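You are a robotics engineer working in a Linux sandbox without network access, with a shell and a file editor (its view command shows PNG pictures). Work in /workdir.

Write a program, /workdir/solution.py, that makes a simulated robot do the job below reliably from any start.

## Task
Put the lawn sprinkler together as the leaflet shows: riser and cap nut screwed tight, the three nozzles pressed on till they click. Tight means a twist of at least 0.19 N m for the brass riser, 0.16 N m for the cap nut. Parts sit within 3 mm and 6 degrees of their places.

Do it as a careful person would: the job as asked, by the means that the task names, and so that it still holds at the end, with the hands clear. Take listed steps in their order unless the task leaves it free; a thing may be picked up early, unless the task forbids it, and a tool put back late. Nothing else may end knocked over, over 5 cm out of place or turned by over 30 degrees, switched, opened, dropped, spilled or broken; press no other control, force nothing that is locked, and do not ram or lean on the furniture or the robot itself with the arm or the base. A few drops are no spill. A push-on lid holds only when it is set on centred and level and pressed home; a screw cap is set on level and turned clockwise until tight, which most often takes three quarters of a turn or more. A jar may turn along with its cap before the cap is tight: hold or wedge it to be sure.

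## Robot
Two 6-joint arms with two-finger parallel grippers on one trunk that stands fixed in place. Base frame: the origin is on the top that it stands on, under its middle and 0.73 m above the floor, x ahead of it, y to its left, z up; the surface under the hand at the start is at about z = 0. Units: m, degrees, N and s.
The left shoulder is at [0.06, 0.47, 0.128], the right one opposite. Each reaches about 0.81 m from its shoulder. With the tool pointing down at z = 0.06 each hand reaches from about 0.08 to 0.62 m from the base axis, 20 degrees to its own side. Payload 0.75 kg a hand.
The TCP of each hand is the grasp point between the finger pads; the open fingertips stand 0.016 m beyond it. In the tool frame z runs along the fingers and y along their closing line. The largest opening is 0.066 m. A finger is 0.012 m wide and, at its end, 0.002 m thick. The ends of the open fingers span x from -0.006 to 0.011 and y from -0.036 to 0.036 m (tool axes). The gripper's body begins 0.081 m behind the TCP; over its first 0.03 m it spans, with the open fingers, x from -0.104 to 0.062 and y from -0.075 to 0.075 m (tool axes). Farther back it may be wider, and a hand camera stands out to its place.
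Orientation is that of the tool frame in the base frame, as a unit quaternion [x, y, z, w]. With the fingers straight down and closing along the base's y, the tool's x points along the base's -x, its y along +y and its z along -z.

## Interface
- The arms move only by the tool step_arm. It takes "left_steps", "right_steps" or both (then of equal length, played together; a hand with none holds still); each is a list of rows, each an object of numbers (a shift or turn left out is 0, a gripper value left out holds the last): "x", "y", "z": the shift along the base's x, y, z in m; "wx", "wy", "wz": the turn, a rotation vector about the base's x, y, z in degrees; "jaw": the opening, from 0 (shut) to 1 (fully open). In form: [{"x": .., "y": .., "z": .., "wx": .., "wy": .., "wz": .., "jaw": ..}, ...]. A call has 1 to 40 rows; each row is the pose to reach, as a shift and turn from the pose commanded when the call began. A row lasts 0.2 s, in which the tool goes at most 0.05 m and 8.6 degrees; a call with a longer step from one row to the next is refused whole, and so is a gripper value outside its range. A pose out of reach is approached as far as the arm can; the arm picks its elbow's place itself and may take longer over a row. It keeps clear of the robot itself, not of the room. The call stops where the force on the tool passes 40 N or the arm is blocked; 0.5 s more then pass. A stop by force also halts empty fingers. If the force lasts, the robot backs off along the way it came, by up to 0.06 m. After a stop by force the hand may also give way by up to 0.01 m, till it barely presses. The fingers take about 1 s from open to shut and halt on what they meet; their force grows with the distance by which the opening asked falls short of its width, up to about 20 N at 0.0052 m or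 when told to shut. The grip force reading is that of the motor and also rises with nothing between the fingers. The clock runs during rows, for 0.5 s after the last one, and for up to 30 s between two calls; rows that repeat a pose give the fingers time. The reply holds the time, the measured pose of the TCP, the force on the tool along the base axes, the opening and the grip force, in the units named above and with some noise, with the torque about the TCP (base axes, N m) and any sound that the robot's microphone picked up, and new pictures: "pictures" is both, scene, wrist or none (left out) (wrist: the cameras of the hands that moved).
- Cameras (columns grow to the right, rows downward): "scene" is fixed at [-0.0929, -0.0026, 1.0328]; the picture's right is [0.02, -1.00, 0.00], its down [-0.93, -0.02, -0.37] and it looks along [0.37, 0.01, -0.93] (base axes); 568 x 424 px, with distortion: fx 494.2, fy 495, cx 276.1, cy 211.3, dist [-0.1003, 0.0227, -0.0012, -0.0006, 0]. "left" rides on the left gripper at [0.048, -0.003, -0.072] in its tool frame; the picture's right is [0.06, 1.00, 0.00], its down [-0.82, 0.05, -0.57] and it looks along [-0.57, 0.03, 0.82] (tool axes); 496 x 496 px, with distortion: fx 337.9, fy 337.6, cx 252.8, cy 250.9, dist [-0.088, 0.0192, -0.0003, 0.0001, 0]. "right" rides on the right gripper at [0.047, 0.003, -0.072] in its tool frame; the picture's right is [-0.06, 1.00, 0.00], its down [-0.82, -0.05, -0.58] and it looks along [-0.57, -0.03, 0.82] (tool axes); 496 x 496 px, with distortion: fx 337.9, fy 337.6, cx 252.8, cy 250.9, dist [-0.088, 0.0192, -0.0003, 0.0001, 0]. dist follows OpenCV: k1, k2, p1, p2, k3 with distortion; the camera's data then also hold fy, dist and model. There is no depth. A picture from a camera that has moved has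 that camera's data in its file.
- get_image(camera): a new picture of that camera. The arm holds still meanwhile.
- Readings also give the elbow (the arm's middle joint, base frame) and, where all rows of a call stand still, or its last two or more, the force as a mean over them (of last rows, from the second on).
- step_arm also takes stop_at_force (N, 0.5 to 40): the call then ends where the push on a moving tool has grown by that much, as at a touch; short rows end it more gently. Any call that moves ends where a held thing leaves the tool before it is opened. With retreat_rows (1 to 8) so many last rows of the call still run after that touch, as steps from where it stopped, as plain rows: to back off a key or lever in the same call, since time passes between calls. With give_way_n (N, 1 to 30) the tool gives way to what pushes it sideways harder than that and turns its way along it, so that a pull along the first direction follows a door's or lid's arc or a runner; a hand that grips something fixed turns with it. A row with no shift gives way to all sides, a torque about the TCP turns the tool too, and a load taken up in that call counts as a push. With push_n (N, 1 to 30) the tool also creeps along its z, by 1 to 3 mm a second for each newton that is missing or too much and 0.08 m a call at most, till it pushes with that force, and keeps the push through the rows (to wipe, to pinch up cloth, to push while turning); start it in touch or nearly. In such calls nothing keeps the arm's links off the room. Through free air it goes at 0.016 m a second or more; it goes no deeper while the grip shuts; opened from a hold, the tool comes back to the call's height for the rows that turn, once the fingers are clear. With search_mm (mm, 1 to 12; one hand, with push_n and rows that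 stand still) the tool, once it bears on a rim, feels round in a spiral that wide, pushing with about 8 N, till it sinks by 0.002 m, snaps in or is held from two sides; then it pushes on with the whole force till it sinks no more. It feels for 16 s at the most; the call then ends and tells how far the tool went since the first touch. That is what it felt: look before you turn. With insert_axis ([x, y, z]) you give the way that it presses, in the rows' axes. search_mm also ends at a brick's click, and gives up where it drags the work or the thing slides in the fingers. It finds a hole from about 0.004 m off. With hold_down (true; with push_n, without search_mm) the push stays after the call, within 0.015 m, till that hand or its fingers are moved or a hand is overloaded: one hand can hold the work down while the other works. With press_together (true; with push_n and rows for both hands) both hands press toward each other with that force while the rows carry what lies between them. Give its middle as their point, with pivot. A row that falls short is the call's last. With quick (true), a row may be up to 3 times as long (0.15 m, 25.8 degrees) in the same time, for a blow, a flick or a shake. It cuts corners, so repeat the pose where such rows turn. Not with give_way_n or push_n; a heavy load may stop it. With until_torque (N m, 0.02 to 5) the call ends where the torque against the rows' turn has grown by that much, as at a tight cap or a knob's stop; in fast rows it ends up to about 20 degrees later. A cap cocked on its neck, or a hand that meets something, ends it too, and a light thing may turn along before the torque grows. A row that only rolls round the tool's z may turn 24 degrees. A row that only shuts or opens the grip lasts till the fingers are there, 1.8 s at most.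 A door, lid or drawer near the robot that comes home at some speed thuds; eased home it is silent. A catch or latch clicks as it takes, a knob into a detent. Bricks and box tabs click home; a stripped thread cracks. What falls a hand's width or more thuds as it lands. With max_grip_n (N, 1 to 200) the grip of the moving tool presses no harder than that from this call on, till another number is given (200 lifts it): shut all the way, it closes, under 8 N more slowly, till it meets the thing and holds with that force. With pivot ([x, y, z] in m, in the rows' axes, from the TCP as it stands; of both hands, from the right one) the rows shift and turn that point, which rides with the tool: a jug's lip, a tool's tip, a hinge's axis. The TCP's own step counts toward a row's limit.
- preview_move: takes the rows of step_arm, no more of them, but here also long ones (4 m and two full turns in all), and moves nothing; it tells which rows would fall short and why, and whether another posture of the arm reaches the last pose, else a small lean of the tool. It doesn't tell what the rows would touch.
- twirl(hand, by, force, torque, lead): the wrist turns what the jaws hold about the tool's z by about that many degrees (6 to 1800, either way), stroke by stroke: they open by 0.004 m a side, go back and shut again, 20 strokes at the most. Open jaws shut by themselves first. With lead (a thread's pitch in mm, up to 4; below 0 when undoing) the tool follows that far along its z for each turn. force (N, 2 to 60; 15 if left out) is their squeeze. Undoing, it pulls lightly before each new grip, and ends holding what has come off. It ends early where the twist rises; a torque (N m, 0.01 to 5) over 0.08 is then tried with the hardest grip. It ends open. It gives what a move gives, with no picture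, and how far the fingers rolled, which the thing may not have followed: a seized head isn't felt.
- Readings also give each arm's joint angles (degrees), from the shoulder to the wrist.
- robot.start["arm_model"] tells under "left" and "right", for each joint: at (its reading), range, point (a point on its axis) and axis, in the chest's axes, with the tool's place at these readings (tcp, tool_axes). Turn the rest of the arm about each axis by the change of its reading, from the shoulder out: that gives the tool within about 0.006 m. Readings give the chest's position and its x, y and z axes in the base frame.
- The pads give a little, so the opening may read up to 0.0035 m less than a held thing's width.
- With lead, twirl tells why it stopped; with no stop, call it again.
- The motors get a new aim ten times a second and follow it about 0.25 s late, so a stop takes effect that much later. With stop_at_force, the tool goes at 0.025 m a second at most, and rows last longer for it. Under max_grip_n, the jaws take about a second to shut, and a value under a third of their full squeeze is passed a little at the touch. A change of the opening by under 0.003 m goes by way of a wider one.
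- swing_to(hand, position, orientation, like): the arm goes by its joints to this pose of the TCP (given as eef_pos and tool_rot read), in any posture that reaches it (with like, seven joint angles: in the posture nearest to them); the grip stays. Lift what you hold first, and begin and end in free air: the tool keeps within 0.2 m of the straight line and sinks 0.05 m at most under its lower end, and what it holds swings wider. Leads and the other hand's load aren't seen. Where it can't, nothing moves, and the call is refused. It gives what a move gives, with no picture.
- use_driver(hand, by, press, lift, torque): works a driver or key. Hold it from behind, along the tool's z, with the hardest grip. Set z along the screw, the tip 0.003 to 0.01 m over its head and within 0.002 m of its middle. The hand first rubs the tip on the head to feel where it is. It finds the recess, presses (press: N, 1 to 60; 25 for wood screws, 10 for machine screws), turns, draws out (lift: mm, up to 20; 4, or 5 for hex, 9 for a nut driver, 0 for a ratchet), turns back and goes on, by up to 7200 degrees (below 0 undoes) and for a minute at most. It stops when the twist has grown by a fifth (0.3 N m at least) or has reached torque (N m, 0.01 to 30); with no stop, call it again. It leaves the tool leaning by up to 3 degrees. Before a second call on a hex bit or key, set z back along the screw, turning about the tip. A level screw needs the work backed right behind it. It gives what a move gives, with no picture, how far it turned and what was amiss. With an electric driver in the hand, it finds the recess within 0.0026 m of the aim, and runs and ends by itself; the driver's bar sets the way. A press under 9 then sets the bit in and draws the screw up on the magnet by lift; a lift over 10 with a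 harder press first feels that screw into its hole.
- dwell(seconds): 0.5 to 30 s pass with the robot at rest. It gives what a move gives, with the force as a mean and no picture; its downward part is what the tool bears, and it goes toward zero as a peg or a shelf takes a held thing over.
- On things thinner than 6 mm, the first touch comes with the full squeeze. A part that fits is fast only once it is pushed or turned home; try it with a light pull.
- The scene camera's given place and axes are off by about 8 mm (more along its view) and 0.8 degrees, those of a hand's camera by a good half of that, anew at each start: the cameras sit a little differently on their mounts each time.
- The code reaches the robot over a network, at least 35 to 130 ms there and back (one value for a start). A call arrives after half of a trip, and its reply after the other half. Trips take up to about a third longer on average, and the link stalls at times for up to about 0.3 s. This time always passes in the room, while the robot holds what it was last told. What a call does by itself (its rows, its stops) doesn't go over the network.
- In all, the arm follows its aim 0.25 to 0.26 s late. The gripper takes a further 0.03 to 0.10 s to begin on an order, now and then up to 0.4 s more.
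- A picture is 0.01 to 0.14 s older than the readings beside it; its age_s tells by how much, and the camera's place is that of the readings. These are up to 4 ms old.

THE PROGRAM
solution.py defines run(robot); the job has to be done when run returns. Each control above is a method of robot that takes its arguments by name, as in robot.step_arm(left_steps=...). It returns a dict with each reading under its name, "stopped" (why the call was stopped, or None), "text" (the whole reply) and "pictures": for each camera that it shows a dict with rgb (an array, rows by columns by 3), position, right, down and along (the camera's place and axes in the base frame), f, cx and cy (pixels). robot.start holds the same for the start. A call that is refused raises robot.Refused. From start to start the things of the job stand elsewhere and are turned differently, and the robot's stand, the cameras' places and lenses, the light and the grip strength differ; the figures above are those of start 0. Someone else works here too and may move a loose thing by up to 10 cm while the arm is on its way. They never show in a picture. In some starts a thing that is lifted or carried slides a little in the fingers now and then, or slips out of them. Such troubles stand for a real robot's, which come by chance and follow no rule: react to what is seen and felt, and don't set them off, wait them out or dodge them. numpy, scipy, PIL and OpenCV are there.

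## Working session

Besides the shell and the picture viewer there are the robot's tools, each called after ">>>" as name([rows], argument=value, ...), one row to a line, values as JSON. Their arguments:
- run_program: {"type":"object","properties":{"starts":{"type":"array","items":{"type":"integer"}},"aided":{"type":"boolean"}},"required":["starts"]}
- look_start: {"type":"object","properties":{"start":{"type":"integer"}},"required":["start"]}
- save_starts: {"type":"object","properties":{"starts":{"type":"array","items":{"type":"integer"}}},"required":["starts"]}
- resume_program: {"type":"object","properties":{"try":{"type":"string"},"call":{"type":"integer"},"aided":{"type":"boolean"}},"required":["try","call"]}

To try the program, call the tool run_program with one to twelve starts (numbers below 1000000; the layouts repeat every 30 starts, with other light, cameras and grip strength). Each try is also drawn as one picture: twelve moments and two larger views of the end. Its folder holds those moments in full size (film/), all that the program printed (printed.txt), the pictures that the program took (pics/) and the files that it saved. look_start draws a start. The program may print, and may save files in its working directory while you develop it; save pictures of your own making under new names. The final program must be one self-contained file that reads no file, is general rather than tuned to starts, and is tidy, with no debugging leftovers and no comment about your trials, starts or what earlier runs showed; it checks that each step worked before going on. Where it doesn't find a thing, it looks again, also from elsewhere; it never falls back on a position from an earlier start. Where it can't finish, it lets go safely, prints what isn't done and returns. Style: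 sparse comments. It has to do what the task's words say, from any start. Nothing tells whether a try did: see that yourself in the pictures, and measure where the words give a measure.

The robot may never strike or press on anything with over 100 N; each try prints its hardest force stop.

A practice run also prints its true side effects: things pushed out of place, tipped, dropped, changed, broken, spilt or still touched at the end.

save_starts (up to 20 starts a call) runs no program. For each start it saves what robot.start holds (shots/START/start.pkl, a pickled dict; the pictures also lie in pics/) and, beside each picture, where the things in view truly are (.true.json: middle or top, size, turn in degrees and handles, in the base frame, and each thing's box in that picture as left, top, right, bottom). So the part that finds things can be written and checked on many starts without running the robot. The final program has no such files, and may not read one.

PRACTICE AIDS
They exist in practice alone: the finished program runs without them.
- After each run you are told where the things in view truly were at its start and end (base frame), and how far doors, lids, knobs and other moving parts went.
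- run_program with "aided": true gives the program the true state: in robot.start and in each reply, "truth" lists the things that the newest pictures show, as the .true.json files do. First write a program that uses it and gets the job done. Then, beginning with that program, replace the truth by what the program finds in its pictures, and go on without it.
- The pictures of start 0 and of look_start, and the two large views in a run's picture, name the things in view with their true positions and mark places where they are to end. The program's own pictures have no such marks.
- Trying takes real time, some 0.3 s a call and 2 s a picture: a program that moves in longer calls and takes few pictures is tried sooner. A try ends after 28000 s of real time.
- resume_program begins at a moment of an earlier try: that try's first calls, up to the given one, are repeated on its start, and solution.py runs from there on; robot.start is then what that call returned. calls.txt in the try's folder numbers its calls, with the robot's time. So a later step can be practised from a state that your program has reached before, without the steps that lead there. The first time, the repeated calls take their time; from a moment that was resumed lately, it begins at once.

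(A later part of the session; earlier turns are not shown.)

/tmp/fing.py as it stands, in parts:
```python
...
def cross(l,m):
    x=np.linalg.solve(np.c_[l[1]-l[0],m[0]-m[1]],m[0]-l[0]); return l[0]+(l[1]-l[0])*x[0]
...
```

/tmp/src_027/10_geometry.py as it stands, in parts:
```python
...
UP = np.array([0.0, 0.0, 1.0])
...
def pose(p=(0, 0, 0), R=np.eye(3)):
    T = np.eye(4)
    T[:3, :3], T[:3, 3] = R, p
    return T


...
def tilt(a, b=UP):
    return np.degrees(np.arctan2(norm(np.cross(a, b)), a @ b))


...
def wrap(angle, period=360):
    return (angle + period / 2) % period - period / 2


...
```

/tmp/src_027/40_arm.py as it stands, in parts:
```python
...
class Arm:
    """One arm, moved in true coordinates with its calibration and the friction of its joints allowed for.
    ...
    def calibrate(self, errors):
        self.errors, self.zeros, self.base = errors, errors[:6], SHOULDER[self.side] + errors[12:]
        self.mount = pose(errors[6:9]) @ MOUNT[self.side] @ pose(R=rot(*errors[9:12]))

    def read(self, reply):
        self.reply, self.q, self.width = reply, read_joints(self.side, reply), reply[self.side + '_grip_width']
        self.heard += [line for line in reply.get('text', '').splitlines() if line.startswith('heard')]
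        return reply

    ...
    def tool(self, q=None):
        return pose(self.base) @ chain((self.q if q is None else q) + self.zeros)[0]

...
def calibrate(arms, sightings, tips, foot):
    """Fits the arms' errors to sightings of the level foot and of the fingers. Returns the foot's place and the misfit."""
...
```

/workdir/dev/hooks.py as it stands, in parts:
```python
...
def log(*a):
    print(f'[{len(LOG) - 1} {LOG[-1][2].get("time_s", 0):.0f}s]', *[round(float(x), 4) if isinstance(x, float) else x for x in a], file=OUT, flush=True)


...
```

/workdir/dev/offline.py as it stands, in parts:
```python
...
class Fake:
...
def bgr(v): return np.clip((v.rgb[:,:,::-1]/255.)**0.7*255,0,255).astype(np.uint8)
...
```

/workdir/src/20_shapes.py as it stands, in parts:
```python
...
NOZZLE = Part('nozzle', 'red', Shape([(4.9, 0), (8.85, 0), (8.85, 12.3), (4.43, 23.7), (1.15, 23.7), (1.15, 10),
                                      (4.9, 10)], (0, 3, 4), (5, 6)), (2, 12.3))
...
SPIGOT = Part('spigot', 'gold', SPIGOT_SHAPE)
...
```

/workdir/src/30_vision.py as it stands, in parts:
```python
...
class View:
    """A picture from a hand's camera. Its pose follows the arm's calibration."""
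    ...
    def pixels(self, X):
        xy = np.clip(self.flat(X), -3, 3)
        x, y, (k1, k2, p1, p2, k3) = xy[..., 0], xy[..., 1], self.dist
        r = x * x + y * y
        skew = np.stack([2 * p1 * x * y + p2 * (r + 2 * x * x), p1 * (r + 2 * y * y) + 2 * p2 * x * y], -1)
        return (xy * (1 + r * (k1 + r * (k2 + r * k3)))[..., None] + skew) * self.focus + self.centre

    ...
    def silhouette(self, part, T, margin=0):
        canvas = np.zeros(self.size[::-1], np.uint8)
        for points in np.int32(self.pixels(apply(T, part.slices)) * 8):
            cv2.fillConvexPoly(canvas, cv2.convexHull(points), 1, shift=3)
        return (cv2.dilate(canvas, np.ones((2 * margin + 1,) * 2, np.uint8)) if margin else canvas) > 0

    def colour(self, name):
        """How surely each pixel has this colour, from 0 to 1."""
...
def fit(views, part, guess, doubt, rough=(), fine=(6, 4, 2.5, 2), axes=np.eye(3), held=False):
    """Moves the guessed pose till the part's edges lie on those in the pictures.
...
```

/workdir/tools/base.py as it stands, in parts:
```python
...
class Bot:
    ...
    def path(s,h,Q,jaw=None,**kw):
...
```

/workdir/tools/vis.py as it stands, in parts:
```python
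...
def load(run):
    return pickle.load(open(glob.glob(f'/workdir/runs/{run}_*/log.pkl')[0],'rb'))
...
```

>>> run_program(starts=[381,382,384,385,386,387,388,389,399,400,404,405], aided=true)

```text
start 381: the program ran to its end; ended at 1292 s after 1062 calls; force stops 0; side effects: none; picture: runs/028_start381/film.png
truly, at the start (base frame, m): grit screen middle [0.353, -0.096, 0.026], turned 1.0 degrees; bearing bush middle [0.477, -0.123, 0.018], turned 101.0 degrees; three-arm rotor middle [0.329, 0.244, 0.024], turned 21.0 degrees; brass riser middle [0.423, -0.164, 0.052], turned 91.0 degrees; cap nut middle [0.247, -0.099, 0.023], turned 127.0 degrees; arm nozzle middle [0.445, -0.286, 0.024], turned 33.0 degrees; arm nozzle middle [0.309, -0.283, 0.024], turned 175.0 degrees; arm nozzle middle [0.207, 0.001, 0.012], turned 98.0 degrees; sprinkler foot middle [0.384, 0.03, 0.034], turned -90.0 degrees; grey work board middle [0.365, 0.03, 0.006], turned -90.0 degrees; leaflet middle [0.615, 0.03, 0.133], turned -90.0 degrees; washing basket middle [0.325, -0.53, 0.043], turned -90.0 degrees; blue t-shirt middle [0.333, -0.552, 0.048], its own corners (two of the hem, then the upper outer ends) [[0.427, -0.544, 0.008], [0.323, -0.571, 0.006], [0.414, -0.423, 0.016], [0.403, -0.612, 0.005]], the middle of its top edge [0.223, -0.52, 0.009], 12% lying open
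truly, at the end (base frame, m): bearing bush middle [0.363, 0.032, 0.08], turned 119.0 degrees; three-arm rotor middle [0.374, 0.021, 0.098], turned -101.0 degrees; brass riser middle [0.363, 0.032, 0.083], turned 105.0 degrees; cap nut middle [0.363, 0.032, 0.123], turned 121.0 degrees; arm nozzle middle [0.325, -0.038, 0.112], turned 60.0 degrees; arm nozzle middle [0.444, 0.033, 0.111], turned -59.0 degrees; arm nozzle middle [0.323, 0.1, 0.112], turned 50.0 degrees; blue t-shirt middle [0.333, -0.552, 0.048], its own corners (two of the hem, then the upper outer ends) [[0.427, -0.544, 0.008], [0.323, -0.571, 0.006], [0.414, -0.423, 0.016], [0.403, -0.612, 0.005]], the middle of its top edge [0.223, -0.52, 0.009], 12% lying open; washing basket middle [0.325, -0.53, 0.043], turned -90.0 degrees; hand cleaner tin middle [0.66, -0.51, 0.05], turned -90.0 degrees; grinding paste tin middle [0.63, -0.62, 0.024], turned -90.0 degrees; grease tin middle [0.67, -0.39, 0.031], turned -90.0 degrees
The sprinkler is assembled.
calls 1063 real 2189 cpu 50

start 382: the program ran to its end; ended at 1381 s after 1105 calls; force stops 0; side effects: none; picture: runs/028_start382/film.png
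truly, at the start (base frame, m): grit screen middle [0.38, -0.235, 0.026], turned 20.0 degrees; bearing bush middle [0.241, -0.059, 0.018], turned -122.0 degrees; three-arm rotor middle [0.328, 0.349, 0.024], turned 75.0 degrees; brass riser middle [0.31, -0.222, 0.052], turned 161.0 degrees; cap nut middle [0.235, -0.314, 0.023], turned -157.0 degrees; arm nozzle middle [0.194, -0.245, 0.012], turned -112.0 degrees; arm nozzle middle [0.397, -0.158, 0.024], turned -47.0 degrees; arm nozzle middle [0.24, -0.195, 0.024], turned -110.0 degrees; sprinkler foot middle [0.384, 0.03, 0.034], turned -90.0 degrees; grey work board middle [0.365, 0.03, 0.006], turned -90.0 degrees; washing basket middle [0.325, -0.53, 0.043], turned -90.0 degrees; leaflet middle [0.622, 0.021, 0.133], turned -91.0 degrees; blue t-shirt middle [0.333, -0.553, 0.048], its own corners (two of the hem, then the upper outer ends) [[0.427, -0.544, 0.008], [0.323, -0.572, 0.006], [0.414, -0.424, 0.016], [0.402, -0.612, 0.005]], the middle of its top edge [0.223, -0.52, 0.009], 12% lying open; grease tin middle [0.67, -0.39, 0.031], turned -90.0 degrees
truly, at the end (base frame, m): bearing bush middle [0.36, 0.036, 0.08], turned -109.0 degrees; three-arm rotor middle [0.365, 0.05, 0.098], turned 16.0 degrees; brass riser middle [0.36, 0.036, 0.083], turned 166.0 degrees; cap nut middle [0.36, 0.036, 0.123], turned -166.0 degrees; arm nozzle middle [0.439, 0.033, 0.111], turned 12.0 degrees; arm nozzle middle [0.322, 0.107, 0.111], turned -6.0 degrees; arm nozzle middle [0.317, -0.031, 0.112], turned -110.0 degrees; blue t-shirt middle [0.333, -0.553, 0.048], its own corners (two of the hem, then the upper outer ends) [[0.427, -0.544, 0.008], [0.323, -0.572, 0.006], [0.414, -0.424, 0.016], [0.402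, -0.612, 0.005]], the middle of its top edge [0.223, -0.52, 0.009], 12% lying open; washing basket middle [0.325, -0.53, 0.043], turned -90.0 degrees; hand cleaner tin middle [0.66, -0.51, 0.05], turned -90.0 degrees; grinding paste tin middle [0.63, -0.62, 0.024], turned -90.0 degrees
Setback with the nozzle: a spigot is not where it was
Setback with the nozzle: the nozzle has shifted in the fingers
The sprinkler is assembled.
calls 1106 real 2129 cpu 60

start 384: the program ran to its end; ended at 1249 s after 1104 calls; force stops 0; side effects: none; picture: runs/028_start384/film.png
truly, at the start (base frame, m): grit screen middle [0.33, -0.357, 0.026], turned -12.0 degrees; bearing bush middle [0.354, -0.194, 0.018], turned 13.0 degrees; three-arm rotor middle [0.342, 0.275, 0.024], turned -89.0 degrees; brass riser middle [0.475, -0.188, 0.052], turned 77.0 degrees; cap nut middle [0.428, -0.389, 0.011], turned -32.0 degrees; arm nozzle middle [0.282, -0.318, 0.024], turned -112.0 degrees; arm nozzle middle [0.242, -0.327, 0.024], turned -131.0 degrees; arm nozzle middle [0.241, -0.129, 0.024], turned -154.0 degrees; sprinkler foot middle [0.384, -0.02, 0.034], turned -90.0 degrees; grey work board middle [0.365, -0.02, 0.006], turned -90.0 degrees; leaflet middle [0.623, -0.016, 0.133], turned -92.0 degrees; washing basket middle [0.325, -0.58, 0.043], turned -90.0 degrees; blue t-shirt middle [0.333, -0.602, 0.048], its own corners (two of the hem, then the upper outer ends) [[0.427, -0.594, 0.008], [0.323, -0.621, 0.006], [0.414, -0.473, 0.016], [0.403, -0.662, 0.005]], the middle of its top edge [0.223, -0.57, 0.009], 12% lying open
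truly, at the end (base frame, m): bearing bush middle [0.364, -0.022, 0.08], turned 23.0 degrees; three-arm rotor middle [0.373, -0.033, 0.098], turned -102.0 degrees; brass riser middle [0.363, -0.022, 0.083], turned -5.0 degrees; cap nut middle [0.363, -0.022, 0.123], turned 106.0 degrees; arm nozzle middle [0.323, -0.091, 0.112], turned -90.0 degrees; arm nozzle middle [0.324, 0.046, 0.111], turned -129.0 degrees; arm nozzle middle [0.443, -0.022, 0.112], turned -164.0 degrees; blue t-shirt middle [0.333, -0.602, 0.048], its own corners (two of the hem, then the upper outer ends) [[0.427, -0.594, 0.008], [0.323, -0.621, 0.006], [0.414, -0.473, 0.016], [0.403, -0.662, 0.005]], the middle of its top edge [0.223, -0.57, 0.009], 12% lying open; washing basket middle [0.325, -0.58, 0.043], turned -90.0 degrees; hand cleaner tin middle [0.66, -0.56, 0.05], turned -90.0 degrees; grease tin middle [0.67, -0.44, 0.031], turned -90.0 degrees
Setback with the bearing bush: the bearing bush is not seen on its place
Setback with the nozzle: the nozzle is not seen on its place
The sprinkler is assembled.
calls 1105 real 2058 cpu 50

start 385: the program ran to its end; ended at 1281 s after 1095 calls; force stops 0; side effects: none; picture: runs/028_start385/film.png
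truly, at the start (base frame, m): grit screen middle [0.394, -0.309, 0.026], turned 63.0 degrees; bearing bush middle [0.473, -0.164, 0.018], turned -49.0 degrees; three-arm rotor middle [0.296, 0.292, 0.024], turned 147.0 degrees; brass riser middle [0.49, -0.285, 0.052], turned -154.0 degrees; cap nut middle [0.408, -0.162, 0.023], turned 45.0 degrees; arm nozzle middle [0.253, -0.006, 0.024], turned 109.0 degrees; arm nozzle middle [0.337, -0.114, 0.024], turned 135.0 degrees; sprinkler foot middle [0.384, 0.03, 0.034], turned -90.0 degrees; grey work board middle [0.365, 0.03, 0.006], turned -90.0 degrees; leaflet middle [0.615, 0.03, 0.133], turned -90.0 degrees; washing basket middle [0.325, -0.53, 0.043], turned -90.0 degrees; blue t-shirt middle [0.333, -0.553, 0.048], its own corners (two of the hem, then the upper outer ends) [[0.427, -0.544, 0.008], [0.323, -0.572, 0.006], [0.414, -0.424, 0.016], [0.402, -0.612, 0.005]], the middle of its top edge [0.223, -0.52, 0.009], 12% lying open; grease tin middle [0.67, -0.39, 0.031], turned -90.0 degrees
truly, at the end (base frame, m): three-arm rotor middle [0.348, 0.029, 0.098], turned 138.0 degrees; brass riser middle [0.363, 0.033, 0.083], turned -91.0 degrees; cap nut middle [0.363, 0.033, 0.123], turned 70.0 degrees; arm nozzle middle [0.322, 0.102, 0.112], turned 119.0 degrees; arm nozzle middle [0.442, 0.033, 0.111], turned 63.0 degrees; arm nozzle middle [0.322, -0.036, 0.112], turned 106.0 degrees; blue t-shirt middle [0.333, -0.553, 0.048], its own corners (two of the hem, then the upper outer ends) [[0.427, -0.544, 0.008], [0.323, -0.572, 0.006], [0.414, -0.424, 0.016], [0.402, -0.612, 0.005]], the middle of its top edge [0.223, -0.52, 0.009], 12% lying open; washing basket middle [0.325, -0.53, 0.043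], turned -90.0 degrees; hand cleaner tin middle [0.66, -0.51, 0.05], turned -90.0 degrees; grinding paste tin middle [0.63, -0.62, 0.024], turned -90.0 degrees; grease tin middle [0.67, -0.39, 0.031], turned -90.0 degrees
Setback with the nozzle: the nozzle has shifted in the fingers
Setback with the nozzle: the nozzle is not where it was
The sprinkler is assembled.
calls 1096 real 2109 cpu 54

start 386: the program ran to its end; ended at 1380 s after 1112 calls; force stops 0; side effects: none; picture: runs/028_start386/film.png
truly, at the start (base frame, m): grit screen middle [0.286, -0.344, 0.014], turned 57.0 degrees; bearing bush middle [0.198, 0.033, 0.006], turned -105.0 degrees; three-arm rotor middle [0.395, 0.318, 0.024], turned 51.0 degrees; brass riser middle [0.386, -0.347, 0.045], turned -110.0 degrees; cap nut middle [0.188, -0.213, 0.011], turned -163.0 degrees; arm nozzle middle [0.483, -0.239, 0.024], turned -70.0 degrees; arm nozzle middle [0.329, -0.269, 0.024], turned -61.0 degrees; arm nozzle middle [0.208, -0.168, 0.012], turned -144.0 degrees; sprinkler foot middle [0.384, 0.03, 0.034], turned -90.0 degrees; grey work board middle [0.365, 0.03, 0.006], turned -90.0 degrees; washing basket middle [0.325, -0.53, 0.043], turned -90.0 degrees; blue t-shirt middle [0.333, -0.553, 0.048], its own corners (two of the hem, then the upper outer ends) [[0.427, -0.544, 0.008], [0.323, -0.572, 0.006], [0.414, -0.424, 0.016], [0.402, -0.612, 0.005]], the middle of its top edge [0.223, -0.52, 0.009], 12% lying open; leaflet middle [0.623, 0.009, 0.133], turned -89.0 degrees; grease tin middle [0.67, -0.39, 0.031], turned -90.0 degrees
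truly, at the end (base frame, m): three-arm rotor middle [0.368, 0.046, 0.098], turned 17.0 degrees; brass riser middle [0.363, 0.032, 0.083], turned 38.0 degrees; cap nut middle [0.363, 0.032, 0.123], turned -135.0 degrees; arm nozzle middle [0.324, -0.037, 0.112], turned -15.0 degrees; blue t-shirt middle [0.333, -0.553, 0.048], its own corners (two of the hem, then the upper outer ends) [[0.427, -0.544, 0.008], [0.323, -0.572, 0.006], [0.414, -0.424, 0.016], [0.402, -0.612, 0.005]], the middle of its top edge [0.223, -0.52, 0.009], 12% lying open; washing basket middle [0.325, -0.53, 0.043], turned -90.0 degrees; hand cleaner tin middle [0.66, -0.51, 0.05], turned -90.0 degrees; grinding paste tin middle [0.63, -0.62, 0.024], turned -90.0 degrees; grease tin middle [0.67, -0.39, 0.031], turned -90.0 degrees
The sprinkler is assembled.
calls 1113 real 2202 cpu 66

start 387: the program ran to its end; ended at 1292 s after 1143 calls; force stops 0; side effects: none; picture: runs/028_start387/film.png
truly, at the start (base frame, m): grit screen middle [0.33, -0.163, 0.026], turned 144.0 degrees; bearing bush middle [0.336, -0.226, 0.018], turned 153.0 degrees; three-arm rotor middle [0.279, 0.313, 0.024], turned 93.0 degrees; brass riser middle [0.19, -0.149, 0.04], turned -57.0 degrees; cap nut middle [0.208, -0.052, 0.011], turned 62.0 degrees; arm nozzle middle [0.395, -0.085, 0.024], turned 67.0 degrees; arm nozzle middle [0.288, -0.318, 0.024], turned 124.0 degrees; arm nozzle middle [0.277, -0.095, 0.024], turned -79.0 degrees; sprinkler foot middle [0.384, 0.03, 0.034], turned -90.0 degrees; grey work board middle [0.365, 0.03, 0.006], turned -90.0 degrees; leaflet middle [0.626, 0.052, 0.133], turned -91.0 degrees; washing basket middle [0.325, -0.53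, 0.043], turned -90.0 degrees; blue t-shirt middle [0.333, -0.553, 0.048], its own corners (two of the hem, then the upper outer ends) [[0.427, -0.544, 0.008], [0.323, -0.572, 0.006], [0.414, -0.424, 0.016], [0.402, -0.612, 0.005]], the middle of its top edge [0.223, -0.52, 0.009], 12% lying open
truly, at the end (base frame, m): bearing bush middle [0.363, 0.032, 0.08], turned 168.0 degrees; three-arm rotor middle [0.368, 0.046, 0.098], turned 18.0 degrees; brass riser middle [0.363, 0.032, 0.083], turned -8.0 degrees; cap nut middle [0.363, 0.032, 0.123], turned -37.0 degrees; arm nozzle middle [0.443, 0.033, 0.111], turned 58.0 degrees; arm nozzle middle [0.323, 0.101, 0.111], turned 118.0 degrees; arm nozzle middle [0.324, -0.037, 0.112], turned -77.0 degrees; blue t-shirt middle [0.333, -0.553, 0.048], its own corners (two of the hem, then the upper outer ends) [[0.427, -0.544, 0.008], [0.323, -0.572, 0.006], [0.414, -0.424, 0.016], [0.402, -0.612, 0.005]], the middle of its top edge [0.223, -0.52, 0.009], 12% lying open; washing basket middle [0.325, -0.53, 0.043], turned -90.0 degrees; hand cleaner tin middle [0.66, -0.51, 0.05], turned -90.0 degrees; grinding paste tin middle [0.63, -0.62, 0.024], turned -90.0 degrees
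The sprinkler is assembled.
calls 1144 real 2135 cpu 56

start 388: the program ran to its end; ended at 1328 s after 1061 calls; force stops 0; side effects: none; picture: runs/028_start388/film.png
truly, at the start (base frame, m): grit screen middle [0.504, -0.288, 0.026], turned -111.0 degrees; bearing bush middle [0.398, -0.296, 0.018], turned -176.0 degrees; three-arm rotor middle [0.251, 0.229, 0.024], turned 101.0 degrees; brass riser middle [0.457, 0.178, 0.052], turned 103.0 degrees; cap nut middle [0.412, -0.247, 0.023], turned -23.0 degrees; arm nozzle middle [0.259, -0.338, 0.012], turned 130.0 degrees; arm nozzle middle [0.343, -0.274, 0.024], turned 81.0 degrees; arm nozzle middle [0.228, -0.074, 0.024], turned -17.0 degrees; sprinkler foot middle [0.384, 0.03, 0.034], turned -90.0 degrees; grey work board middle [0.365, 0.03, 0.006], turned -90.0 degrees; blue t-shirt middle [0.333, -0.553, 0.048], its own corners (two of the hem, then the upper outer ends) [[0.427, -0.544, 0.008], [0.323, -0.572, 0.006], [0.414, -0.424, 0.016], [0.402, -0.612, 0.005]], the middle of its top edge [0.223, -0.52, 0.009], 12% lying open; washing basket middle [0.325, -0.53, 0.043], turned -90.0 degrees; leaflet middle [0.621, 0.037, 0.133], turned -92.0 degrees; grease tin middle [0.67, -0.39, 0.031], turned -90.0 degrees; hand cleaner tin middle [0.66, -0.51, 0.05], turned -90.0 degrees; grinding paste tin middle [0.63, -0.62, 0.024], turned -90.0 degrees
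truly, at the end (base frame, m): bearing bush middle [0.363, 0.033, 0.08], turned -44.0 degrees; three-arm rotor middle [0.349, 0.029, 0.098], turned 138.0 degrees; brass riser middle [0.364, 0.033, 0.083], turned 50.0 degrees; cap nut middle [0.364, 0.033, 0.123], turned 18.0 degrees; arm nozzle middle [0.443, 0.034, 0.111], turned 80.0 degrees; arm nozzle middle [0.323, 0.101, 0.111], turned 0.0 degrees; arm nozzle middle [0.325, -0.037, 0.112], turned -21.0 degrees; blue t-shirt middle [0.333, -0.553, 0.048], its own corners (two of the hem, then the upper outer ends) [[0.427, -0.544, 0.008], [0.323, -0.572, 0.006], [0.414, -0.424, 0.016], [0.402, -0.612, 0.005]], the middle of its top edge [0.223, -0.52, 0.009], 12% lying open; washing basket middle [0.325, -0.53, 0.043], turned -90.0 degrees; hand cleaner tin middle [0.66, -0.51, 0.05], turned -90.0 degrees; grinding paste tin middle [0.63, -0.62, 0.024], turned -90.0 degrees
Setback with the nozzle: a spigot is not where it was
The sprinkler is assembled.
calls 1062 real 2058 cpu 56

start 389: the program ran to its end; ended at 1246 s after 910 calls; force stops 0; side effects: none; picture: runs/028_start389/film.png
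truly, at the start (base frame, m): grit screen middle [0.487, -0.185, 0.026], turned -113.0 degrees; bearing bush middle [0.39, -0.343, 0.006], turned -27.0 degrees; three-arm rotor middle [0.262, 0.276, 0.024], turned -177.0 degrees; brass riser middle [0.236, -0.293, 0.052], turned 127.0 degrees; cap nut middle [0.485, -0.273, 0.023], turned -20.0 degrees; arm nozzle middle [0.295, -0.271, 0.024], turned 88.0 degrees; arm nozzle middle [0.279, -0.13, 0.024], turned 83.0 degrees; arm nozzle middle [0.234, 0.018, 0.024], turned 84.0 degrees; sprinkler foot middle [0.384, 0.03, 0.034], turned -90.0 degrees; grey work board middle [0.365, 0.03, 0.006], turned -90.0 degrees; leaflet middle [0.625, 0.034, 0.133], turned -89.0 degrees; washing basket middle [0.325, -0.53, 0.043], turned -90.0 degrees; blue t-shirt middle [0.333, -0.553, 0.048], its own corners (two of the hem, then the upper outer ends) [[0.427, -0.544, 0.008], [0.323, -0.572, 0.006], [0.414, -0.424, 0.016], [0.402, -0.612, 0.005]], the middle of its top edge [0.223, -0.52, 0.009], 12% lying open; grease tin middle [0.67, -0.39, 0.031], turned -90.0 degrees
truly, at the end (base frame, m): bearing bush middle [0.364, 0.031, 0.08], turned 112.0 degrees; three-arm rotor middle [0.35, 0.029, 0.098], turned 135.0 degrees; brass riser middle [0.364, 0.032, 0.083], turned -170.0 degrees; cap nut middle [0.364, 0.032, 0.123], turned -7.0 degrees; arm nozzle middle [0.443, 0.027, 0.111], turned 43.0 degrees; arm nozzle middle [0.32, -0.036, 0.112], turned 98.0 degrees; arm nozzle middle [0.328, 0.102, 0.111], turned 38.0 degrees; blue t-shirt middle [0.333, -0.553, 0.048], its own corners (two of the hem, then the upper outer ends) [[0.427, -0.544, 0.008], [0.323, -0.572, 0.006], [0.414, -0.424, 0.016], [0.402, -0.612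, 0.005]], the middle of its top edge [0.223, -0.52, 0.009], 12% lying open; washing basket middle [0.325, -0.53, 0.043], turned -90.0 degrees; hand cleaner tin middle [0.66, -0.51, 0.05], turned -90.0 degrees; grinding paste tin middle [0.63, -0.62, 0.024], turned -90.0 degrees; grease tin middle [0.67, -0.39, 0.031], turned -90.0 degrees
Setback with the cap nut: the cap nut is not where it was
Setback with the nozzle: the nozzle could not be lined up
Setback with the nozzle: a spigot is not where it was
Setback with the nozzle: a spigot is not where it was
The sprinkler is assembled.
calls 911 real 1885 cpu 56

start 399: the program ran to its end; ended at 1361 s after 1105 calls; force stops 0; side effects: none; picture: runs/028_start399/film.png
truly, at the start (base frame, m): grit screen middle [0.198, 0.043, 0.014], turned 102.0 degrees; bearing bush middle [0.555, -0.195, 0.006], turned 41.0 degrees; three-arm rotor middle [0.287, 0.39, 0.024], turned -151.0 degrees; brass riser middle [0.376, -0.032, 0.052], turned 10.0 degrees; cap nut middle [0.502, -0.133, 0.023], turned 151.0 degrees; arm nozzle middle [0.429, -0.022, 0.024], turned 170.0 degrees; arm nozzle middle [0.207, -0.019, 0.012], turned -7.0 degrees; arm nozzle middle [0.326, -0.101, 0.024], turned -66.0 degrees; sprinkler foot middle [0.384, 0.13, 0.034], turned -90.0 degrees; grey work board middle [0.365, 0.13, 0.006], turned -90.0 degrees; leaflet middle [0.63, 0.135, 0.133], turned -89.0 degrees
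truly, at the end (base frame, m): bearing bush middle [0.363, 0.132, 0.08], turned 174.0 degrees; three-arm rotor middle [0.348, 0.129, 0.098], turned 138.0 degrees; brass riser middle [0.363, 0.132, 0.083], turned 3.0 degrees; cap nut middle [0.363, 0.132, 0.123], turned -92.0 degrees; arm nozzle middle [0.323, 0.063, 0.112], turned 157.0 degrees; arm nozzle middle [0.321, 0.201, 0.111], turned -30.0 degrees; arm nozzle middle [0.442, 0.133, 0.111], turned -76.0 degrees; blue t-shirt middle [0.333, -0.452, 0.048], its own corners (two of the hem, then the upper outer ends) [[0.427, -0.444, 0.008], [0.323, -0.471, 0.006], [0.414, -0.323, 0.016], [0.402, -0.512, 0.005]], the middle of its top edge [0.223, -0.42, 0.009], 12% lying open; washing basket middle [0.325, -0.43, 0.043], turned -90.0 degrees; grinding paste tin middle [0.63, -0.52, 0.024], turned -90.0 degrees; sprinkler foot middle [0.382, 0.132, 0.034], turned -91.0 degrees; hand cleaner tin middle [0.66, -0.41, 0.05], turned -90.0 degrees; grey work board middle [0.365, 0.13, 0.006], turned -90.0 degrees
truly, parts that move: white mailer left front ear turns from 90 (shut) to 0 (open) degrees: -0 at the start, -0 to -0 on the way, -0 at the end; white mailer front wall turns from 90 (shut) to 0 (open) degrees: 0 at the start, 0 to 0 on the way, 0 at the end
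The sprinkler is assembled.
calls 1106 real 2165 cpu 55

start 400: the program ran to its end; ended at 1188 s after 833 calls; force stops 4, the hardest at 40 N; side effects: none; picture: runs/028_start400/film.png
truly, at the start (base frame, m): grit screen middle [0.487, -0.115, 0.026], turned -105.0 degrees; bearing bush middle [0.48, 0.006, 0.018], turned -169.0 degrees; three-arm rotor middle [0.306, 0.377, 0.024], turned -34.0 degrees; brass riser middle [0.276, -0.239, 0.047], turned -99.0 degrees; cap nut middle [0.426, -0.249, 0.011], turned 5.0 degrees; arm nozzle middle [0.379, -0.204, 0.024], turned -90.0 degrees; arm nozzle middle [0.433, 0.025, 0.024], turned -96.0 degrees; arm nozzle middle [0.205, 0.076, 0.012], turned 48.0 degrees; sprinkler foot middle [0.384, 0.13, 0.034], turned -90.0 degrees; grey work board middle [0.365, 0.13, 0.006], turned -90.0 degrees; leaflet middle [0.626, 0.131, 0.133], turned -89.0 degrees; washing basket middle [0.325, -0.431, 0.043], turned -90.0 degrees; blue t-shirt middle [0.333, -0.453, 0.048], its own corners (two of the hem, then the upper outer ends) [[0.427, -0.445, 0.008], [0.323, -0.472, 0.006], [0.413, -0.324, 0.016], [0.403, -0.513, 0.005]], the middle of its top edge [0.223, -0.421, 0.009], 12% lying open; grease tin middle [0.67, -0.29, 0.031], turned -90.0 degrees
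truly, at the end (base frame, m): bearing bush middle [0.367, 0.128, 0.08], turned -151.0 degrees; three-arm rotor middle [0.377, 0.117, 0.098], turned -102.0 degrees; brass riser middle [0.367, 0.128, 0.083], turned -61.0 degrees; cap nut middle [0.417, 0.076, 0.034], turned 56.0 degrees; arm nozzle middle [0.38, -0.205, 0.024], turned -90.0 degrees; arm nozzle middle [0.434, 0.024, 0.024], turned -96.0 degrees; arm nozzle middle [0.205, 0.076, 0.012], turned 48.0 degrees; blue t-shirt middle [0.333, -0.453, 0.048], its own corners (two of the hem, then the upper outer ends) [[0.427, -0.445, 0.008], [0.323, -0.472, 0.006], [0.413, -0.324, 0.016], [0.403, -0.513, 0.005]], the middle of its top edge [0.223, -0.421, 0.009], 12% lying open; washing basket middle [0.325, -0.431, 0.043], turned -90.0 degrees; grinding paste tin middle [0.63, -0.52, 0.024], turned -90.0 degrees; sprinkler foot middle [0.386, 0.128, 0.034], turned -90.0 degrees; hand cleaner tin middle [0.66, -0.41, 0.05], turned -90.0 degrees; grey work board middle [0.366, 0.129, 0.006], turned -90.0 degrees
Setback with the cap nut: the arm was stopped in row 8 (left hand): the held thing left the tool; the commanded pose is now the measured one
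Setback with the cap nut: the cap nut would not go on
Setback with the cap nut: the cap nut is not on its thread
Setback with the cap nut: the fingers cannot get at the cap nut
Setback with the cap nut: the fingers cannot get at the cap nut
Setback with the cap nut: the fingers cannot get at the cap nut
Setback with the cap nut: the fingers cannot get at the cap nut
Setback with the cap nut: the fingers cannot get at the cap nut
Setback with the cap nut: the fingers cannot get at the cap nut
Stopped: the cap nut could not be fitted
Not fitted: cap nut, nozzle, nozzle, nozzle
calls 834 real 1569 cpu 61

start 404: the program ran to its end; ended at 1640 s after 1193 calls; force stops 0; side effects: none; picture: runs/028_start404/film.png
truly, at the start (base frame, m): grit screen middle [0.383, -0.243, 0.014], turned 64.0 degrees; bearing bush middle [0.192, -0.239, 0.006], turned -74.0 degrees; three-arm rotor middle [0.37, 0.422, 0.024], turned -78.0 degrees; brass riser middle [0.294, -0.198, 0.052], turned -113.0 degrees; cap nut middle [0.436, -0.127, 0.023], turned 52.0 degrees; arm nozzle middle [0.182, -0.096, 0.012], turned 128.0 degrees; arm nozzle middle [0.386, -0.009, 0.024], turned 165.0 degrees; arm nozzle middle [0.21, 0.054, 0.012], turned 53.0 degrees; sprinkler foot middle [0.384, 0.13, 0.034], turned -90.0 degrees; grey work board middle [0.365, 0.13, 0.006], turned -90.0 degrees; leaflet middle [0.615, 0.13, 0.133], turned -90.0 degrees; washing basket middle [0.325, -0.43, 0.043], turned -90.0 degrees; blue t-shirt middle [0.333, -0.452, 0.048], its own corners (two of the hem, then the upper outer ends) [[0.427, -0.444, 0.008], [0.323, -0.471, 0.006], [0.414, -0.323, 0.016], [0.402, -0.512, 0.005]], the middle of its top edge [0.223, -0.42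, 0.009], 12% lying open; grease tin middle [0.67, -0.29, 0.031], turned -90.0 degrees
truly, at the end (base frame, m): bearing bush middle [0.365, 0.129, 0.08], turned -133.0 degrees; three-arm rotor middle [0.375, 0.119, 0.098], turned -103.0 degrees; brass riser middle [0.365, 0.129, 0.083], turned -128.0 degrees; cap nut middle [0.365, 0.129, 0.123], turned 47.0 degrees; arm nozzle middle [0.445, 0.129, 0.111], turned 110.0 degrees; arm nozzle middle [0.325, 0.199, 0.112], turned -143.0 degrees; arm nozzle middle [0.325, 0.061, 0.112], turned -11.0 degrees; blue t-shirt middle [0.333, -0.452, 0.048], its own corners (two of the hem, then the upper outer ends) [[0.427, -0.444, 0.008], [0.323, -0.471, 0.006], [0.414, -0.323, 0.016], [0.402, -0.512, 0.005]], the middle of its top edge [0.223, -0.42, 0.009], 12% lying open; washing basket middle [0.325, -0.43, 0.043], turned -90.0 degrees; grinding paste tin middle [0.63, -0.52, 0.024], turned -90.0 degrees; sprinkler foot middle [0.384, 0.129, 0.034], turned -91.0 degrees; hand cleaner tin middle [0.66, -0.41, 0.05], turned -90.0 degrees; grey work board middle [0.365, 0.13, 0.006], turned -90.0 degrees
The sprinkler is assembled.
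calls 1194 real 2355 cpu 91

start 405: the program ran to its end; ended at 1427 s after 1245 calls; force stops 0; side effects: none; picture: runs/028_start405/film.png
truly, at the start (base frame, m): grit screen middle [0.24, 0.163, 0.026], turned 59.0 degrees; three-arm rotor middle [0.392, 0.35, 0.024], turned 104.0 degrees; brass riser middle [0.422, -0.076, 0.052], turned 97.0 degrees; cap nut middle [0.31, -0.128, 0.023], turned -56.0 degrees; arm nozzle middle [0.371, -0.2, 0.024], turned 48.0 degrees; arm nozzle middle [0.198, 0.077, 0.012], turned -115.0 degrees; arm nozzle middle [0.253, -0.032, 0.024], turned 49.0 degrees; blue t-shirt middle [0.333, -0.453, 0.048], its own corners (two of the hem, then the upper outer ends) [[0.427, -0.444, 0.008], [0.323, -0.472, 0.006], [0.414, -0.324, 0.016], [0.402, -0.512, 0.005]], the middle of its top edge [0.223, -0.42, 0.009], 12% lying open; washing basket middle [0.325, -0.43, 0.043], turned -90.0 degrees; grinding paste tin middle [0.63, -0.52, 0.024], turned -90.0 degrees; hand cleaner tin middle [0.66, -0.41, 0.05], turned -90.0 degrees; sprinkler foot middle [0.384, 0.13, 0.034], turned -90.0 degrees; grey work board middle [0.365, 0.13, 0.006], turned -90.0 degrees; grease tin middle [0.67, -0.29, 0.031], turned -90.0 degrees; leaflet middle [0.628, 0.105, 0.133], turned -90.0 degrees
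truly, at the end (base frame, m): bearing bush middle [0.364, 0.131, 0.08], turned 87.0 degrees; three-arm rotor middle [0.368, 0.145, 0.098], turned 19.0 degrees; brass riser middle [0.364, 0.131, 0.083], turned 114.0 degrees; cap nut middle [0.364, 0.131, 0.123], turned -32.0 degrees; arm nozzle middle [0.444, 0.133, 0.111], turned 39.0 degrees; arm nozzle middle [0.322, 0.199, 0.111], turned -151.0 degrees; arm nozzle middle [0.326, 0.061, 0.112], turned 60.0 degrees; blue t-shirt middle [0.333, -0.453, 0.048], its own corners (two of the hem, then the upper outer ends) [[0.427, -0.444, 0.008], [0.323, -0.472, 0.006], [0.414, -0.324, 0.016], [0.402, -0.512, 0.005]], the middle of its top edge [0.223, -0.42, 0.009], 12% lying open; washing basket middle [0.325, -0.43, 0.043], turned -90.0 degrees; grinding paste tin middle [0.63, -0.52, 0.024], turned -90.0 degrees; sprinkler foot middle [0.383, 0.13, 0.034], turned -91.0 degrees; hand cleaner tin middle [0.66, -0.41, 0.05], turned -90.0 degrees; grey work board middle [0.365, 0.13, 0.006], turned -90.0 degrees
Setback with the bearing bush: the bearing bush is not seen on its place
Setback with the nozzle: the nozzle would not go on
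The sprinkler is assembled.
calls 1246 real 2255 cpu 72
```

```bash
cd /workdir && cat > dev/trials.py <<'E'
exec(open('/workdir/dev/cases.py').read())
rows=[]
for d in sorted(glob.glob(f'/workdir/runs/{sys.argv[1]}_start*')):
    if not os.path.exists(d+'/trials.pkl'): continue
    L=pickle.load(open(d+'/log.pkl','rb')); View.grids.clear()
    for t in pickle.load(open(d+'/trials.pkl','rb')):
        r=L[t['call']][2]; a=Arm(Fake(r),t['side']); a.calibrate(t['errors']); a.cast=t['cast']; v=View(a,r['pictures'][t['side']])
        tr=[x for x in r['truth'] if x['name']=='arm nozzle']; me=min(tr,key=lambda x:norm(x['centre'][:2]-t['T'][:2,3]))
        r0=[x for x in L[t['c0']][2].get('truth') or [] if x['name']=='three-arm rotor']; r1=[x for x in r['truth'] if x['name']=='three-arm rotor']
        spin=wrap(r1[0]['yaw']-r0[0]['yaw'],60) if r0 and r1 else np.nan
        v.hidden=v.hidden|v.silhouette(NOZZLE,t['T'],2)
        S=pose([*t['T'][:2,3],t['centre'][2]-.0127])
        m=v.silhouette(SPIGOT,S)&~v.hidden; gold=v.colour('gold')[m].mean() if m.any() else -1
        sh,S2=fit([v],SPIGOT,S,(1.5,1.5,1,.5,.5,1),fine=(4,3,2,2))
        tang=np.cross(UP,t['out'])
        rows.append(dict({k:t[k] for k in t if k not in('errors','cast')},run=d[-3:],truez=me['foot_top_z'][0]*1e3,spin=spin,gold=gold,share=sh,e=norm((S2-S)[:2,3])*1e3,
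             handspin=np.degrees(t['off']@tang/.08),F=r[t['side']+'_ft_force'][2],lean=tilt(-v.tool[:3,2]),n=m.sum(),
             crop=cv2.getRectSubPix(bgr(v),(130,130),tuple(map(float,v.pixels(t['T'][:3,3]))))))
    del L
pickle.dump(rows,open('/tmp/trials.pkl','wb')); print(len(rows))
E
python3 dev/trials.py 028; cat > /tmp/t2.py <<'E'
import pickle,numpy as np,collections
R=pickle.load(open('/tmp/trials.pkl','rb'))
print(collections.Counter(int(r['truez']) for r in R if not r['clicked']).most_common(20), 'clicked',sum(r['clicked'] for r in R))
for r in R:
    d=abs(r['spin']-r['handspin']); r['o']='in' if r['clicked'] or r['truez']<=102.5 and not d>4 else 'past' if r['truez']<=102.5 else 'flick' if d>1.8 else 'rim'
def tab(*ks):
    G=collections.defaultdict(list)
    for r in R: G[tuple(r[k] if not callable(k) else k(r) for k in ks)].append(r['o'])
    for k,v in sorted(G.items()): print(' ',[str(x) for x in k],len(v),' '.join('%s %.0f'%(o,100*v.count(o)/len(v)) for o in('in','rim','flick','past')))
    print()
tab('mode');tab('radial');tab('close');tab('side');tab(lambda r:round(r['lean']/10));tab('mode','close');tab('radial','close')
pickle.dump(R,open('/tmp/trials.pkl','wb'))
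E
python3 /tmp/t2.py
```

```text
325
[(99, 92), (103, 60), (100, 51), (98, 46), (104, 32), (97, 10), (101, 10), (102, 7), (105, 6), (107, 3), (106, 2), (112, 1), (113, 1), (110, 1), (108, 1), (93, 1), (96, 1)] clicked 0
  ['normal'] 109 in 69 rim 11 flick 20 past 0
  ['plunge'] 104 in 64 rim 13 flick 19 past 3
  ['slow'] 112 in 65 rim 15 flick 20 past 0

  ['-0.8'] 73 in 71 rim 19 flick 10 past 0
  ['0.0'] 91 in 64 rim 4 flick 32 past 0
  ['0.8'] 90 in 61 rim 16 flick 22 past 1
  ['1.5'] 71 in 70 rim 15 flick 11 past 3

  ['0'] 166 in 66 rim 11 flick 22 past 1
  ['1'] 159 in 67 rim 15 flick 17 past 1

  ['left'] 159 in 67 rim 10 flick 21 past 1
  ['right'] 166 in 65 rim 16 flick 18 past 1

  ['0'] 164 in 74 rim 8 flick 17 past 1
  ['1'] 85 in 52 rim 22 flick 26 past 0
  ['2'] 12 in 67 rim 0 flick 25 past 8
  ['3'] 64 in 66 rim 17 flick 17 past 0

  ['normal', '0'] 52 in 65 rim 12 flick 23 past 0
  ['normal', '1'] 57 in 72 rim 11 flick 18 past 0
  ['plunge', '0'] 56 in 70 rim 11 flick 18 past 2
  ['plunge', '1'] 48 in 58 rim 17 flick 21 past 4
  ['slow', '0'] 58 in 62 rim 12 flick 26 past 0
  ['slow', '1'] 54 in 69 rim 19 flick 13 past 0

  ['-0.8', '0'] 34 in 74 rim 15 flick 12 past 0
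  ['-0.8', '1'] 39 in 69 rim 23 flick 8 past 0
  ['0.0', '0'] 48 in 62 rim 6 flick 31 past 0
  ['0.0', '1'] 43 in 65 rim 2 flick 33 past 0
  ['0.8', '0'] 45 in 60 rim 13 flick 27 past 0
  ['0.8', '1'] 45 in 62 rim 18 flick 18 past 2
  ['1.5', '0'] 39 in 69 rim 13 flick 15 past 3
  ['1.5', '1'] 32 in 72 rim 19 flick 6 past 3
```

```bash
cd /workdir && F='step left\| cal \|text: stops\|coloured\|twist\|] foot foot'; awk '/CHECKPOINT 4/{f=1} f' runs/028_start400/out.txt | grep -v "$F" | cut -c1-185 | head -75
```

```text
[320 523s] CHECKPOINT 4
[320 523s] plan cap nut inf shift right 20.0 squeeze 0.0
[323 534s] loose cap nut share 0.85 pos [ 425.89 -246.4    -0.81] tilt 0.2 moved [-0.03  0.53 -0.8   0.15 -0.05  0.  ] TRUE [0.426, -0.249] 0.0 t0 y5
[326 537s] at grasp [ 0.58 -0.63 -0.99 -0.11  0.01  0.04]
[328 539s] gripped 0.029 32.7
[330 541s] held cap nut share 0.82 pos [ 423.6  -247.36   28.05] tilt 0.6 moved [-0.56  0.83  1.63  0.3   0.03 -0.  ] TRUE [0.424, -0.25] 0.028 t1 y5
[330 541s] rest 0.7943 [ 0.17 -0.05  0.02] 20.0 0.2012
[332 550s] held cap nut share 0.77 pos [169.57 -49.42  31.51] tilt 0.5 moved [ 0.   -0.22  0.3  -0.15  0.14 -0.  ] TRUE [0.172, -0.049] 0.032 t0 y155
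[344 568s] examined cap nut share 1.56 pos [170.15 -49.63  -0.42] tilt 0.0 moved  TRUE [0.172, -0.049] 0.0 t0 y156
[344 568s] plan cap nut 0.0026 direct left 0.0 squeeze 0.0
[347 580s] loose cap nut share 0.57 pos [169.32 -49.67  -0.12] tilt 0.1 moved [-0.83 -0.04  0.29  0.02  0.09 -0.  ] TRUE [0.172, -0.049] 0.0 t0 y156
[351 584s] at grasp [ 0.38  0.34  0.66  0.08  0.13 -0.14]
[353 585s] gripped 0.029 32.8
[355 587s] held cap nut share 0.72 pos [167.61 -49.21  27.68] tilt 1.0 moved [-0.14 -1.12  0.55 -1.56 -0.62 -0.  ] TRUE [0.17, -0.049] 0.027 t0 y155
[356 590s]    text: stopped in row 8 (left hand): the held thing left the tool; the commanded pose is now the measured one
[356 590s] SETBACK cap nut the arm was stopped in row 8 (left hand): the held thing left the tool; the commanded pose is now the measured one
[363 599s] rotor rotor share 0.52 pos [362.06 131.2   85.12] tilt 0.1 moved [-0.03 -0.29 -0.06 -0.04 -0.04  0.58] TRUE [0.376, 0.118] 0.085 t0 y-102
[363 599s] perch cap nut share 0.22 pos [362.24 131.61 123.94] tilt 0.0 moved [ 0.16  0.11 12.36 -0.02  0.03  0.  ] TRUE [0.21, -0.043] -0.002 t169 y20
[369 613s] examined cap nut share 1.57 pos [205.96 -43.26  12.13] tilt 0.0 moved  TRUE [0.21, -0.043] -0.002 t169 y20
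[369 613s] plan cap nut 0.0042 direct left 0.0 squeeze 0.0
[371 617s] loose cap nut share 0.49 pos [206.33 -41.08  12.9 ] tilt 0.1 moved [ 0.37  2.18  0.77 -0.05 -0.05  0.  ] TRUE [0.21, -0.043] -0.002 t169 y20
[374 620s] at grasp [-0.49 -0.84 -0.49  0.    0.3   0.15]
[376 622s] gripped 0.0281 32.8
[378 624s] held cap nut share 0.78 pos [204.98 -40.34  37.05] tilt 5.8 moved [ 0.78 -0.18 -3.11  5.8   0.91  0.03] TRUE [0.208, -0.042] 0.029 t179 y27
[380 628s] held cap nut share 0.75 pos [364.61 132.2  156.75] tilt 0.2 moved [-0.34  0.34  0.3   0.51  0.37  0.  ] TRUE [0.369, 0.129] 0.147 t173 y61
[383 630s] held cap nut share 0.72 pos [360.31 131.42 140.45] tilt 0.8 moved [ 0.44 -0.27 -0.39 -0.67 -0.5  -0.  ] TRUE [0.365, 0.129] 0.131 t173 y62
[409 651s] held cap nut share 0.64 pos [362.71 129.44 127.02] tilt 5.4 moved [ 0.1  -0.09  1.67  4.57  4.3  -0.01] TRUE [0.367, 0.128] 0.122 t180 y63
[409 651s] SEAT cap nut [ 1.43 -2.21 14.96] inside 10.2 tilt 5.4152
[411 654s] held cap nut share 0.73 pos [358.06 135.74 140.16] tilt 6.5 moved [-0.59  0.48  2.64 -1.05 -0.92  0.01] TRUE [0.363, 0.133] 0.132 t178 y63
[416 658s] held cap nut share 0.66 pos [361.19 131.64 136.98] tilt 2.7 moved [-0.22  0.12 -1.39  1.96  1.93 -0.  ] TRUE [0.366, 0.129] 0.129 t176 y63
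[419 661s] held cap nut share 0.62 pos [361.01 131.28 140.82] tilt 0.4 moved [ 0.21 -0.15 -0.07 -0.22 -0.17  0.  ] TRUE [0.365, 0.129] 0.132 t173 y63
[460 694s] held cap nut share 0.62 pos [361.74 130.95 128.82] tilt 0.0 moved [-0.04  0.1   0.01  0.4   0.3   0.  ] TRUE [0.366, 0.129] 0.121 t173 y63
[460 694s] SEAT cap nut [ 0.34 -0.5  16.87] inside 10.2 tilt 0.038
[462 696s] held cap nut share 0.67 pos [362.69 129.3  150.12] tilt 1.3 moved [-0.51  0.21  0.39  0.45  0.7  -0.  ] TRUE [0.367, 0.127] 0.142 t174 y62
[466 699s] held cap nut share 0.63 pos [361.32 131.31 139.8 ] tilt 2.1 moved [ 0.52 -0.3   0.11 -1.25 -1.47 -0.  ] TRUE [0.366, 0.129] 0.131 t172 y62
[499 726s] held cap nut share 0.64 pos [361.86 131.56 128.77] tilt 0.4 moved [ 0.05 -0.06 -0.58  0.62  0.83  0.  ] TRUE [0.366, 0.129] 0.121 t174 y62
[499 726s] SEAT cap nut [ 0.83 -0.4  16.88] inside 10.2 tilt 0.4372
[501 728s] held cap nut share 0.65 pos [359.56 133.15 130.42] tilt 0.8 moved [-0.28  0.16  2.52 -2.02 -2.24 -0.01] TRUE [0.365, 0.131] 0.121 t177 y63
[514 739s] held cap nut share 0.65 pos [361.11 132.23 133.64] tilt 4.7 moved [-0.33  0.75 -1.6   2.97  3.03  0.02] TRUE [0.366, 0.129] 0.126 t177 y63
[516 740s] held cap nut share 0.66 pos [361.06 131.59 136.58] tilt 0.4 moved [ 0.45 -0.6  -0.51 -0.53 -0.51  0.  ] TRUE [0.365, 0.129] 0.128 t172 y63
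[547 766s] held cap nut share 0.70 pos [363.06 130.07 129.49] tilt 0.8 moved [ 0.03  0.01  0.04 -0.15 -0.1  -0.  ] TRUE [0.367, 0.128] 0.121 t172 y63
[547 766s] SEAT cap nut [ 0.9  -0.63 17.49] inside 10.2 tilt 0.8277
[549 768s] held cap nut share 0.66 pos [356.93 137.07 127.42] tilt 1.6 moved [ 1.03 -1.14 -1.47 -1.02 -1.08 -0.02] TRUE [0.361, 0.136] 0.121 t176 y63
[551 770s] held cap nut share 0.67 pos [361.97 131.51 140.76] tilt 0.5 moved [-0.17  0.24  0.52 -0.1  -0.31 -0.  ] TRUE [0.365, 0.13] 0.134 t175 y62
[573 788s] held cap nut share 0.64 pos [362.95 130.42 128.49] tilt 0.4 moved [-0.4   0.32  0.26  0.64  0.8  -0.  ] TRUE [0.367, 0.129] 0.121 t174 y62
[573 788s] SEAT cap nut [ 0.78 -1.23 16.7 ] inside 10.2 tilt 0.4095
[575 790s] held cap nut share 0.65 pos [358.07 135.5  135.3 ] tilt 1.6 moved [-0.37  0.4   2.1  -1.35 -1.18  0.01] TRUE [0.363, 0.133] 0.127 t177 y62
[577 791s] held cap nut share 0.67 pos [361.56 130.38 138.86] tilt 3.0 moved [-0.32  0.52 -1.09  2.16  2.06  0.02] TRUE [0.366, 0.127] 0.131 t176 y62
[583 796s] held cap nut share 0.62 pos [362.4  131.01 137.75] tilt 1.2 moved [ 0.57 -0.75 -0.43 -0.86 -0.95  0.  ] TRUE [0.367, 0.129] 0.129 t173 y62
[615 823s] held cap nut share 0.67 pos [361.95 130.13 129.12] tilt 0.0 moved [-0.09  0.08 -0.19  0.49  0.51  0.  ] TRUE [0.366, 0.128] 0.121 t173 y62
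[615 823s] SEAT cap nut [ 0.93 -0.41 17.24] inside 10.2 tilt 0.0314
[616 824s] SETBACK cap nut the cap nut would not go on
[618 826s] rest 0.9621 [0.39 0.31 0.03] 15.0 1.3368
[621 832s] held cap nut share 0.75 pos [386.76 312.66  29.44] tilt 1.7 moved [-0.15  0.16  0.07  0.05  0.01 -0.  ] TRUE [0.394, 0.31] 0.022 t173 y48
[632 847s] examined cap nut share 1.51 pos [392.93 308.09  17.58] tilt 1.3 moved  TRUE [0.399, 0.305] 0.012 t180 y48
[634 853s] rotor rotor share 0.62 pos [363.03 130.95  84.55] tilt 0.0 moved [ 0.34 -0.2  -0.26 -0.04  0.03  0.1 ] TRUE [0.377, 0.117] 0.085 t0 y-102
[634 853s] perch cap nut share 0.25 pos [362.61 130.9  123.97] tilt 0.1 moved [-0.07 -0.25 12.76  0.07 -0.05  0.  ] TRUE [0.399, 0.305] 0.012 t180 y48
[634 853s] plan cap nut 0.1252 direct left 0.0 squeeze 0.0
[636 859s] loose cap nut share 0.74 pos [393.43 307.72  16.25] tilt 1.3 moved [ 0.49 -0.37 -1.33 -0.01  0.07  0.  ] TRUE [0.399, 0.305] 0.012 t180 y48
[639 862s] at grasp [ 0.96  0.3  -0.72  0.09 -0.34 -0.13]
[641 864s] gripped 0.029 33.4
[643 866s] held cap nut share 0.70 pos [391.59 307.96  50.77] tilt 9.4 moved [-0.84 -0.42  4.48 -6.16 -8.04 -0.16] TRUE [0.398, 0.305] 0.042 t180 y48
[645 869s] held cap nut share 0.72 pos [361.29 129.54 148.63] tilt 5.3 moved [ 0.31 -0.42  0.51 -3.81 -3.94  0.01] TRUE [0.366, 0.127] 0.137 t170 y39
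[648 872s] held cap nut share 0.72 pos [364.67 129.73 141.12] tilt 1.6 moved [ 0.11 -0.19  0.46 -1.13 -1.13 -0.01] TRUE [0.369, 0.128] 0.128 t165 y39
[670 890s] held cap nut share 0.30 pos [360.   132.24 113.78] tilt 6.8 moved [-2.53  2.27 -5.47  5.11  5.05  0.05] TRUE [0.366, 0.129] 0.12 t173 y31
[670 890s] SEAT cap nut [-1.98  1.77  1.71] inside 10.2 tilt 6.8446
[672 893s] held cap nut share 0.44 pos [355.7  132.77 134.09] tilt 5.3 moved [-2.26  2.74 -2.13 -2.07 -1.89  0.01] TRUE [0.364, 0.127] 0.143 t173 y31
[675 896s] held cap nut share 0.46 pos [360.31 131.23 140.98] tilt 0.3 moved [-1.59  1.56  0.24  0.26  0.29 -0.  ] TRUE [0.369, 0.125] 0.149 t171 y31
[683 903s] held cap nut share 0.52 pos [360.03 131.89 115.96] tilt 1.7 moved [-1.89  1.28 -3.99  1.57  1.38  0.  ] TRUE [0.37, 0.125] 0.128 t171 y31
[683 903s] SEAT cap nut [-2.23  1.17  3.99] inside 10.2 tilt 1.7472
[687 907s] perch cap nut share 0.68 pos [361.35 130.44 121.77] tilt 0.2 moved [-0.73 -0.24 10.18  0.03 -0.18  0.  ] TRUE [0.417, 0.076] 0.016 t23 y56
[689 913s] perch cap nut share 0.12 pos [362.67 130.87 120.69] tilt 0.1 moved [ 0.04  0.45  8.83 -0.13 -0.    0.  ] TRUE [0.417, 0.076] 0.016 t23 y56
[689 913s] SETBACK cap nut the cap nut is not on its thread
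[695 923s] rotor rotor share 0.53 pos [362.78 130.58  85.1 ] tilt 0.0 moved [ 0.08 -0.06  0.05  0.03  0.01  0.18] TRUE [0.377, 0.117] 0.085 t0 y-102
[695 923s] perch cap nut share 0.26 pos [362.99 130.63 116.52] tilt 0.1 moved [ 0.29 -0.01  5.08  0.03  0.05 -0.  ] TRUE [0.417, 0.076] 0.016 t23 y56
```

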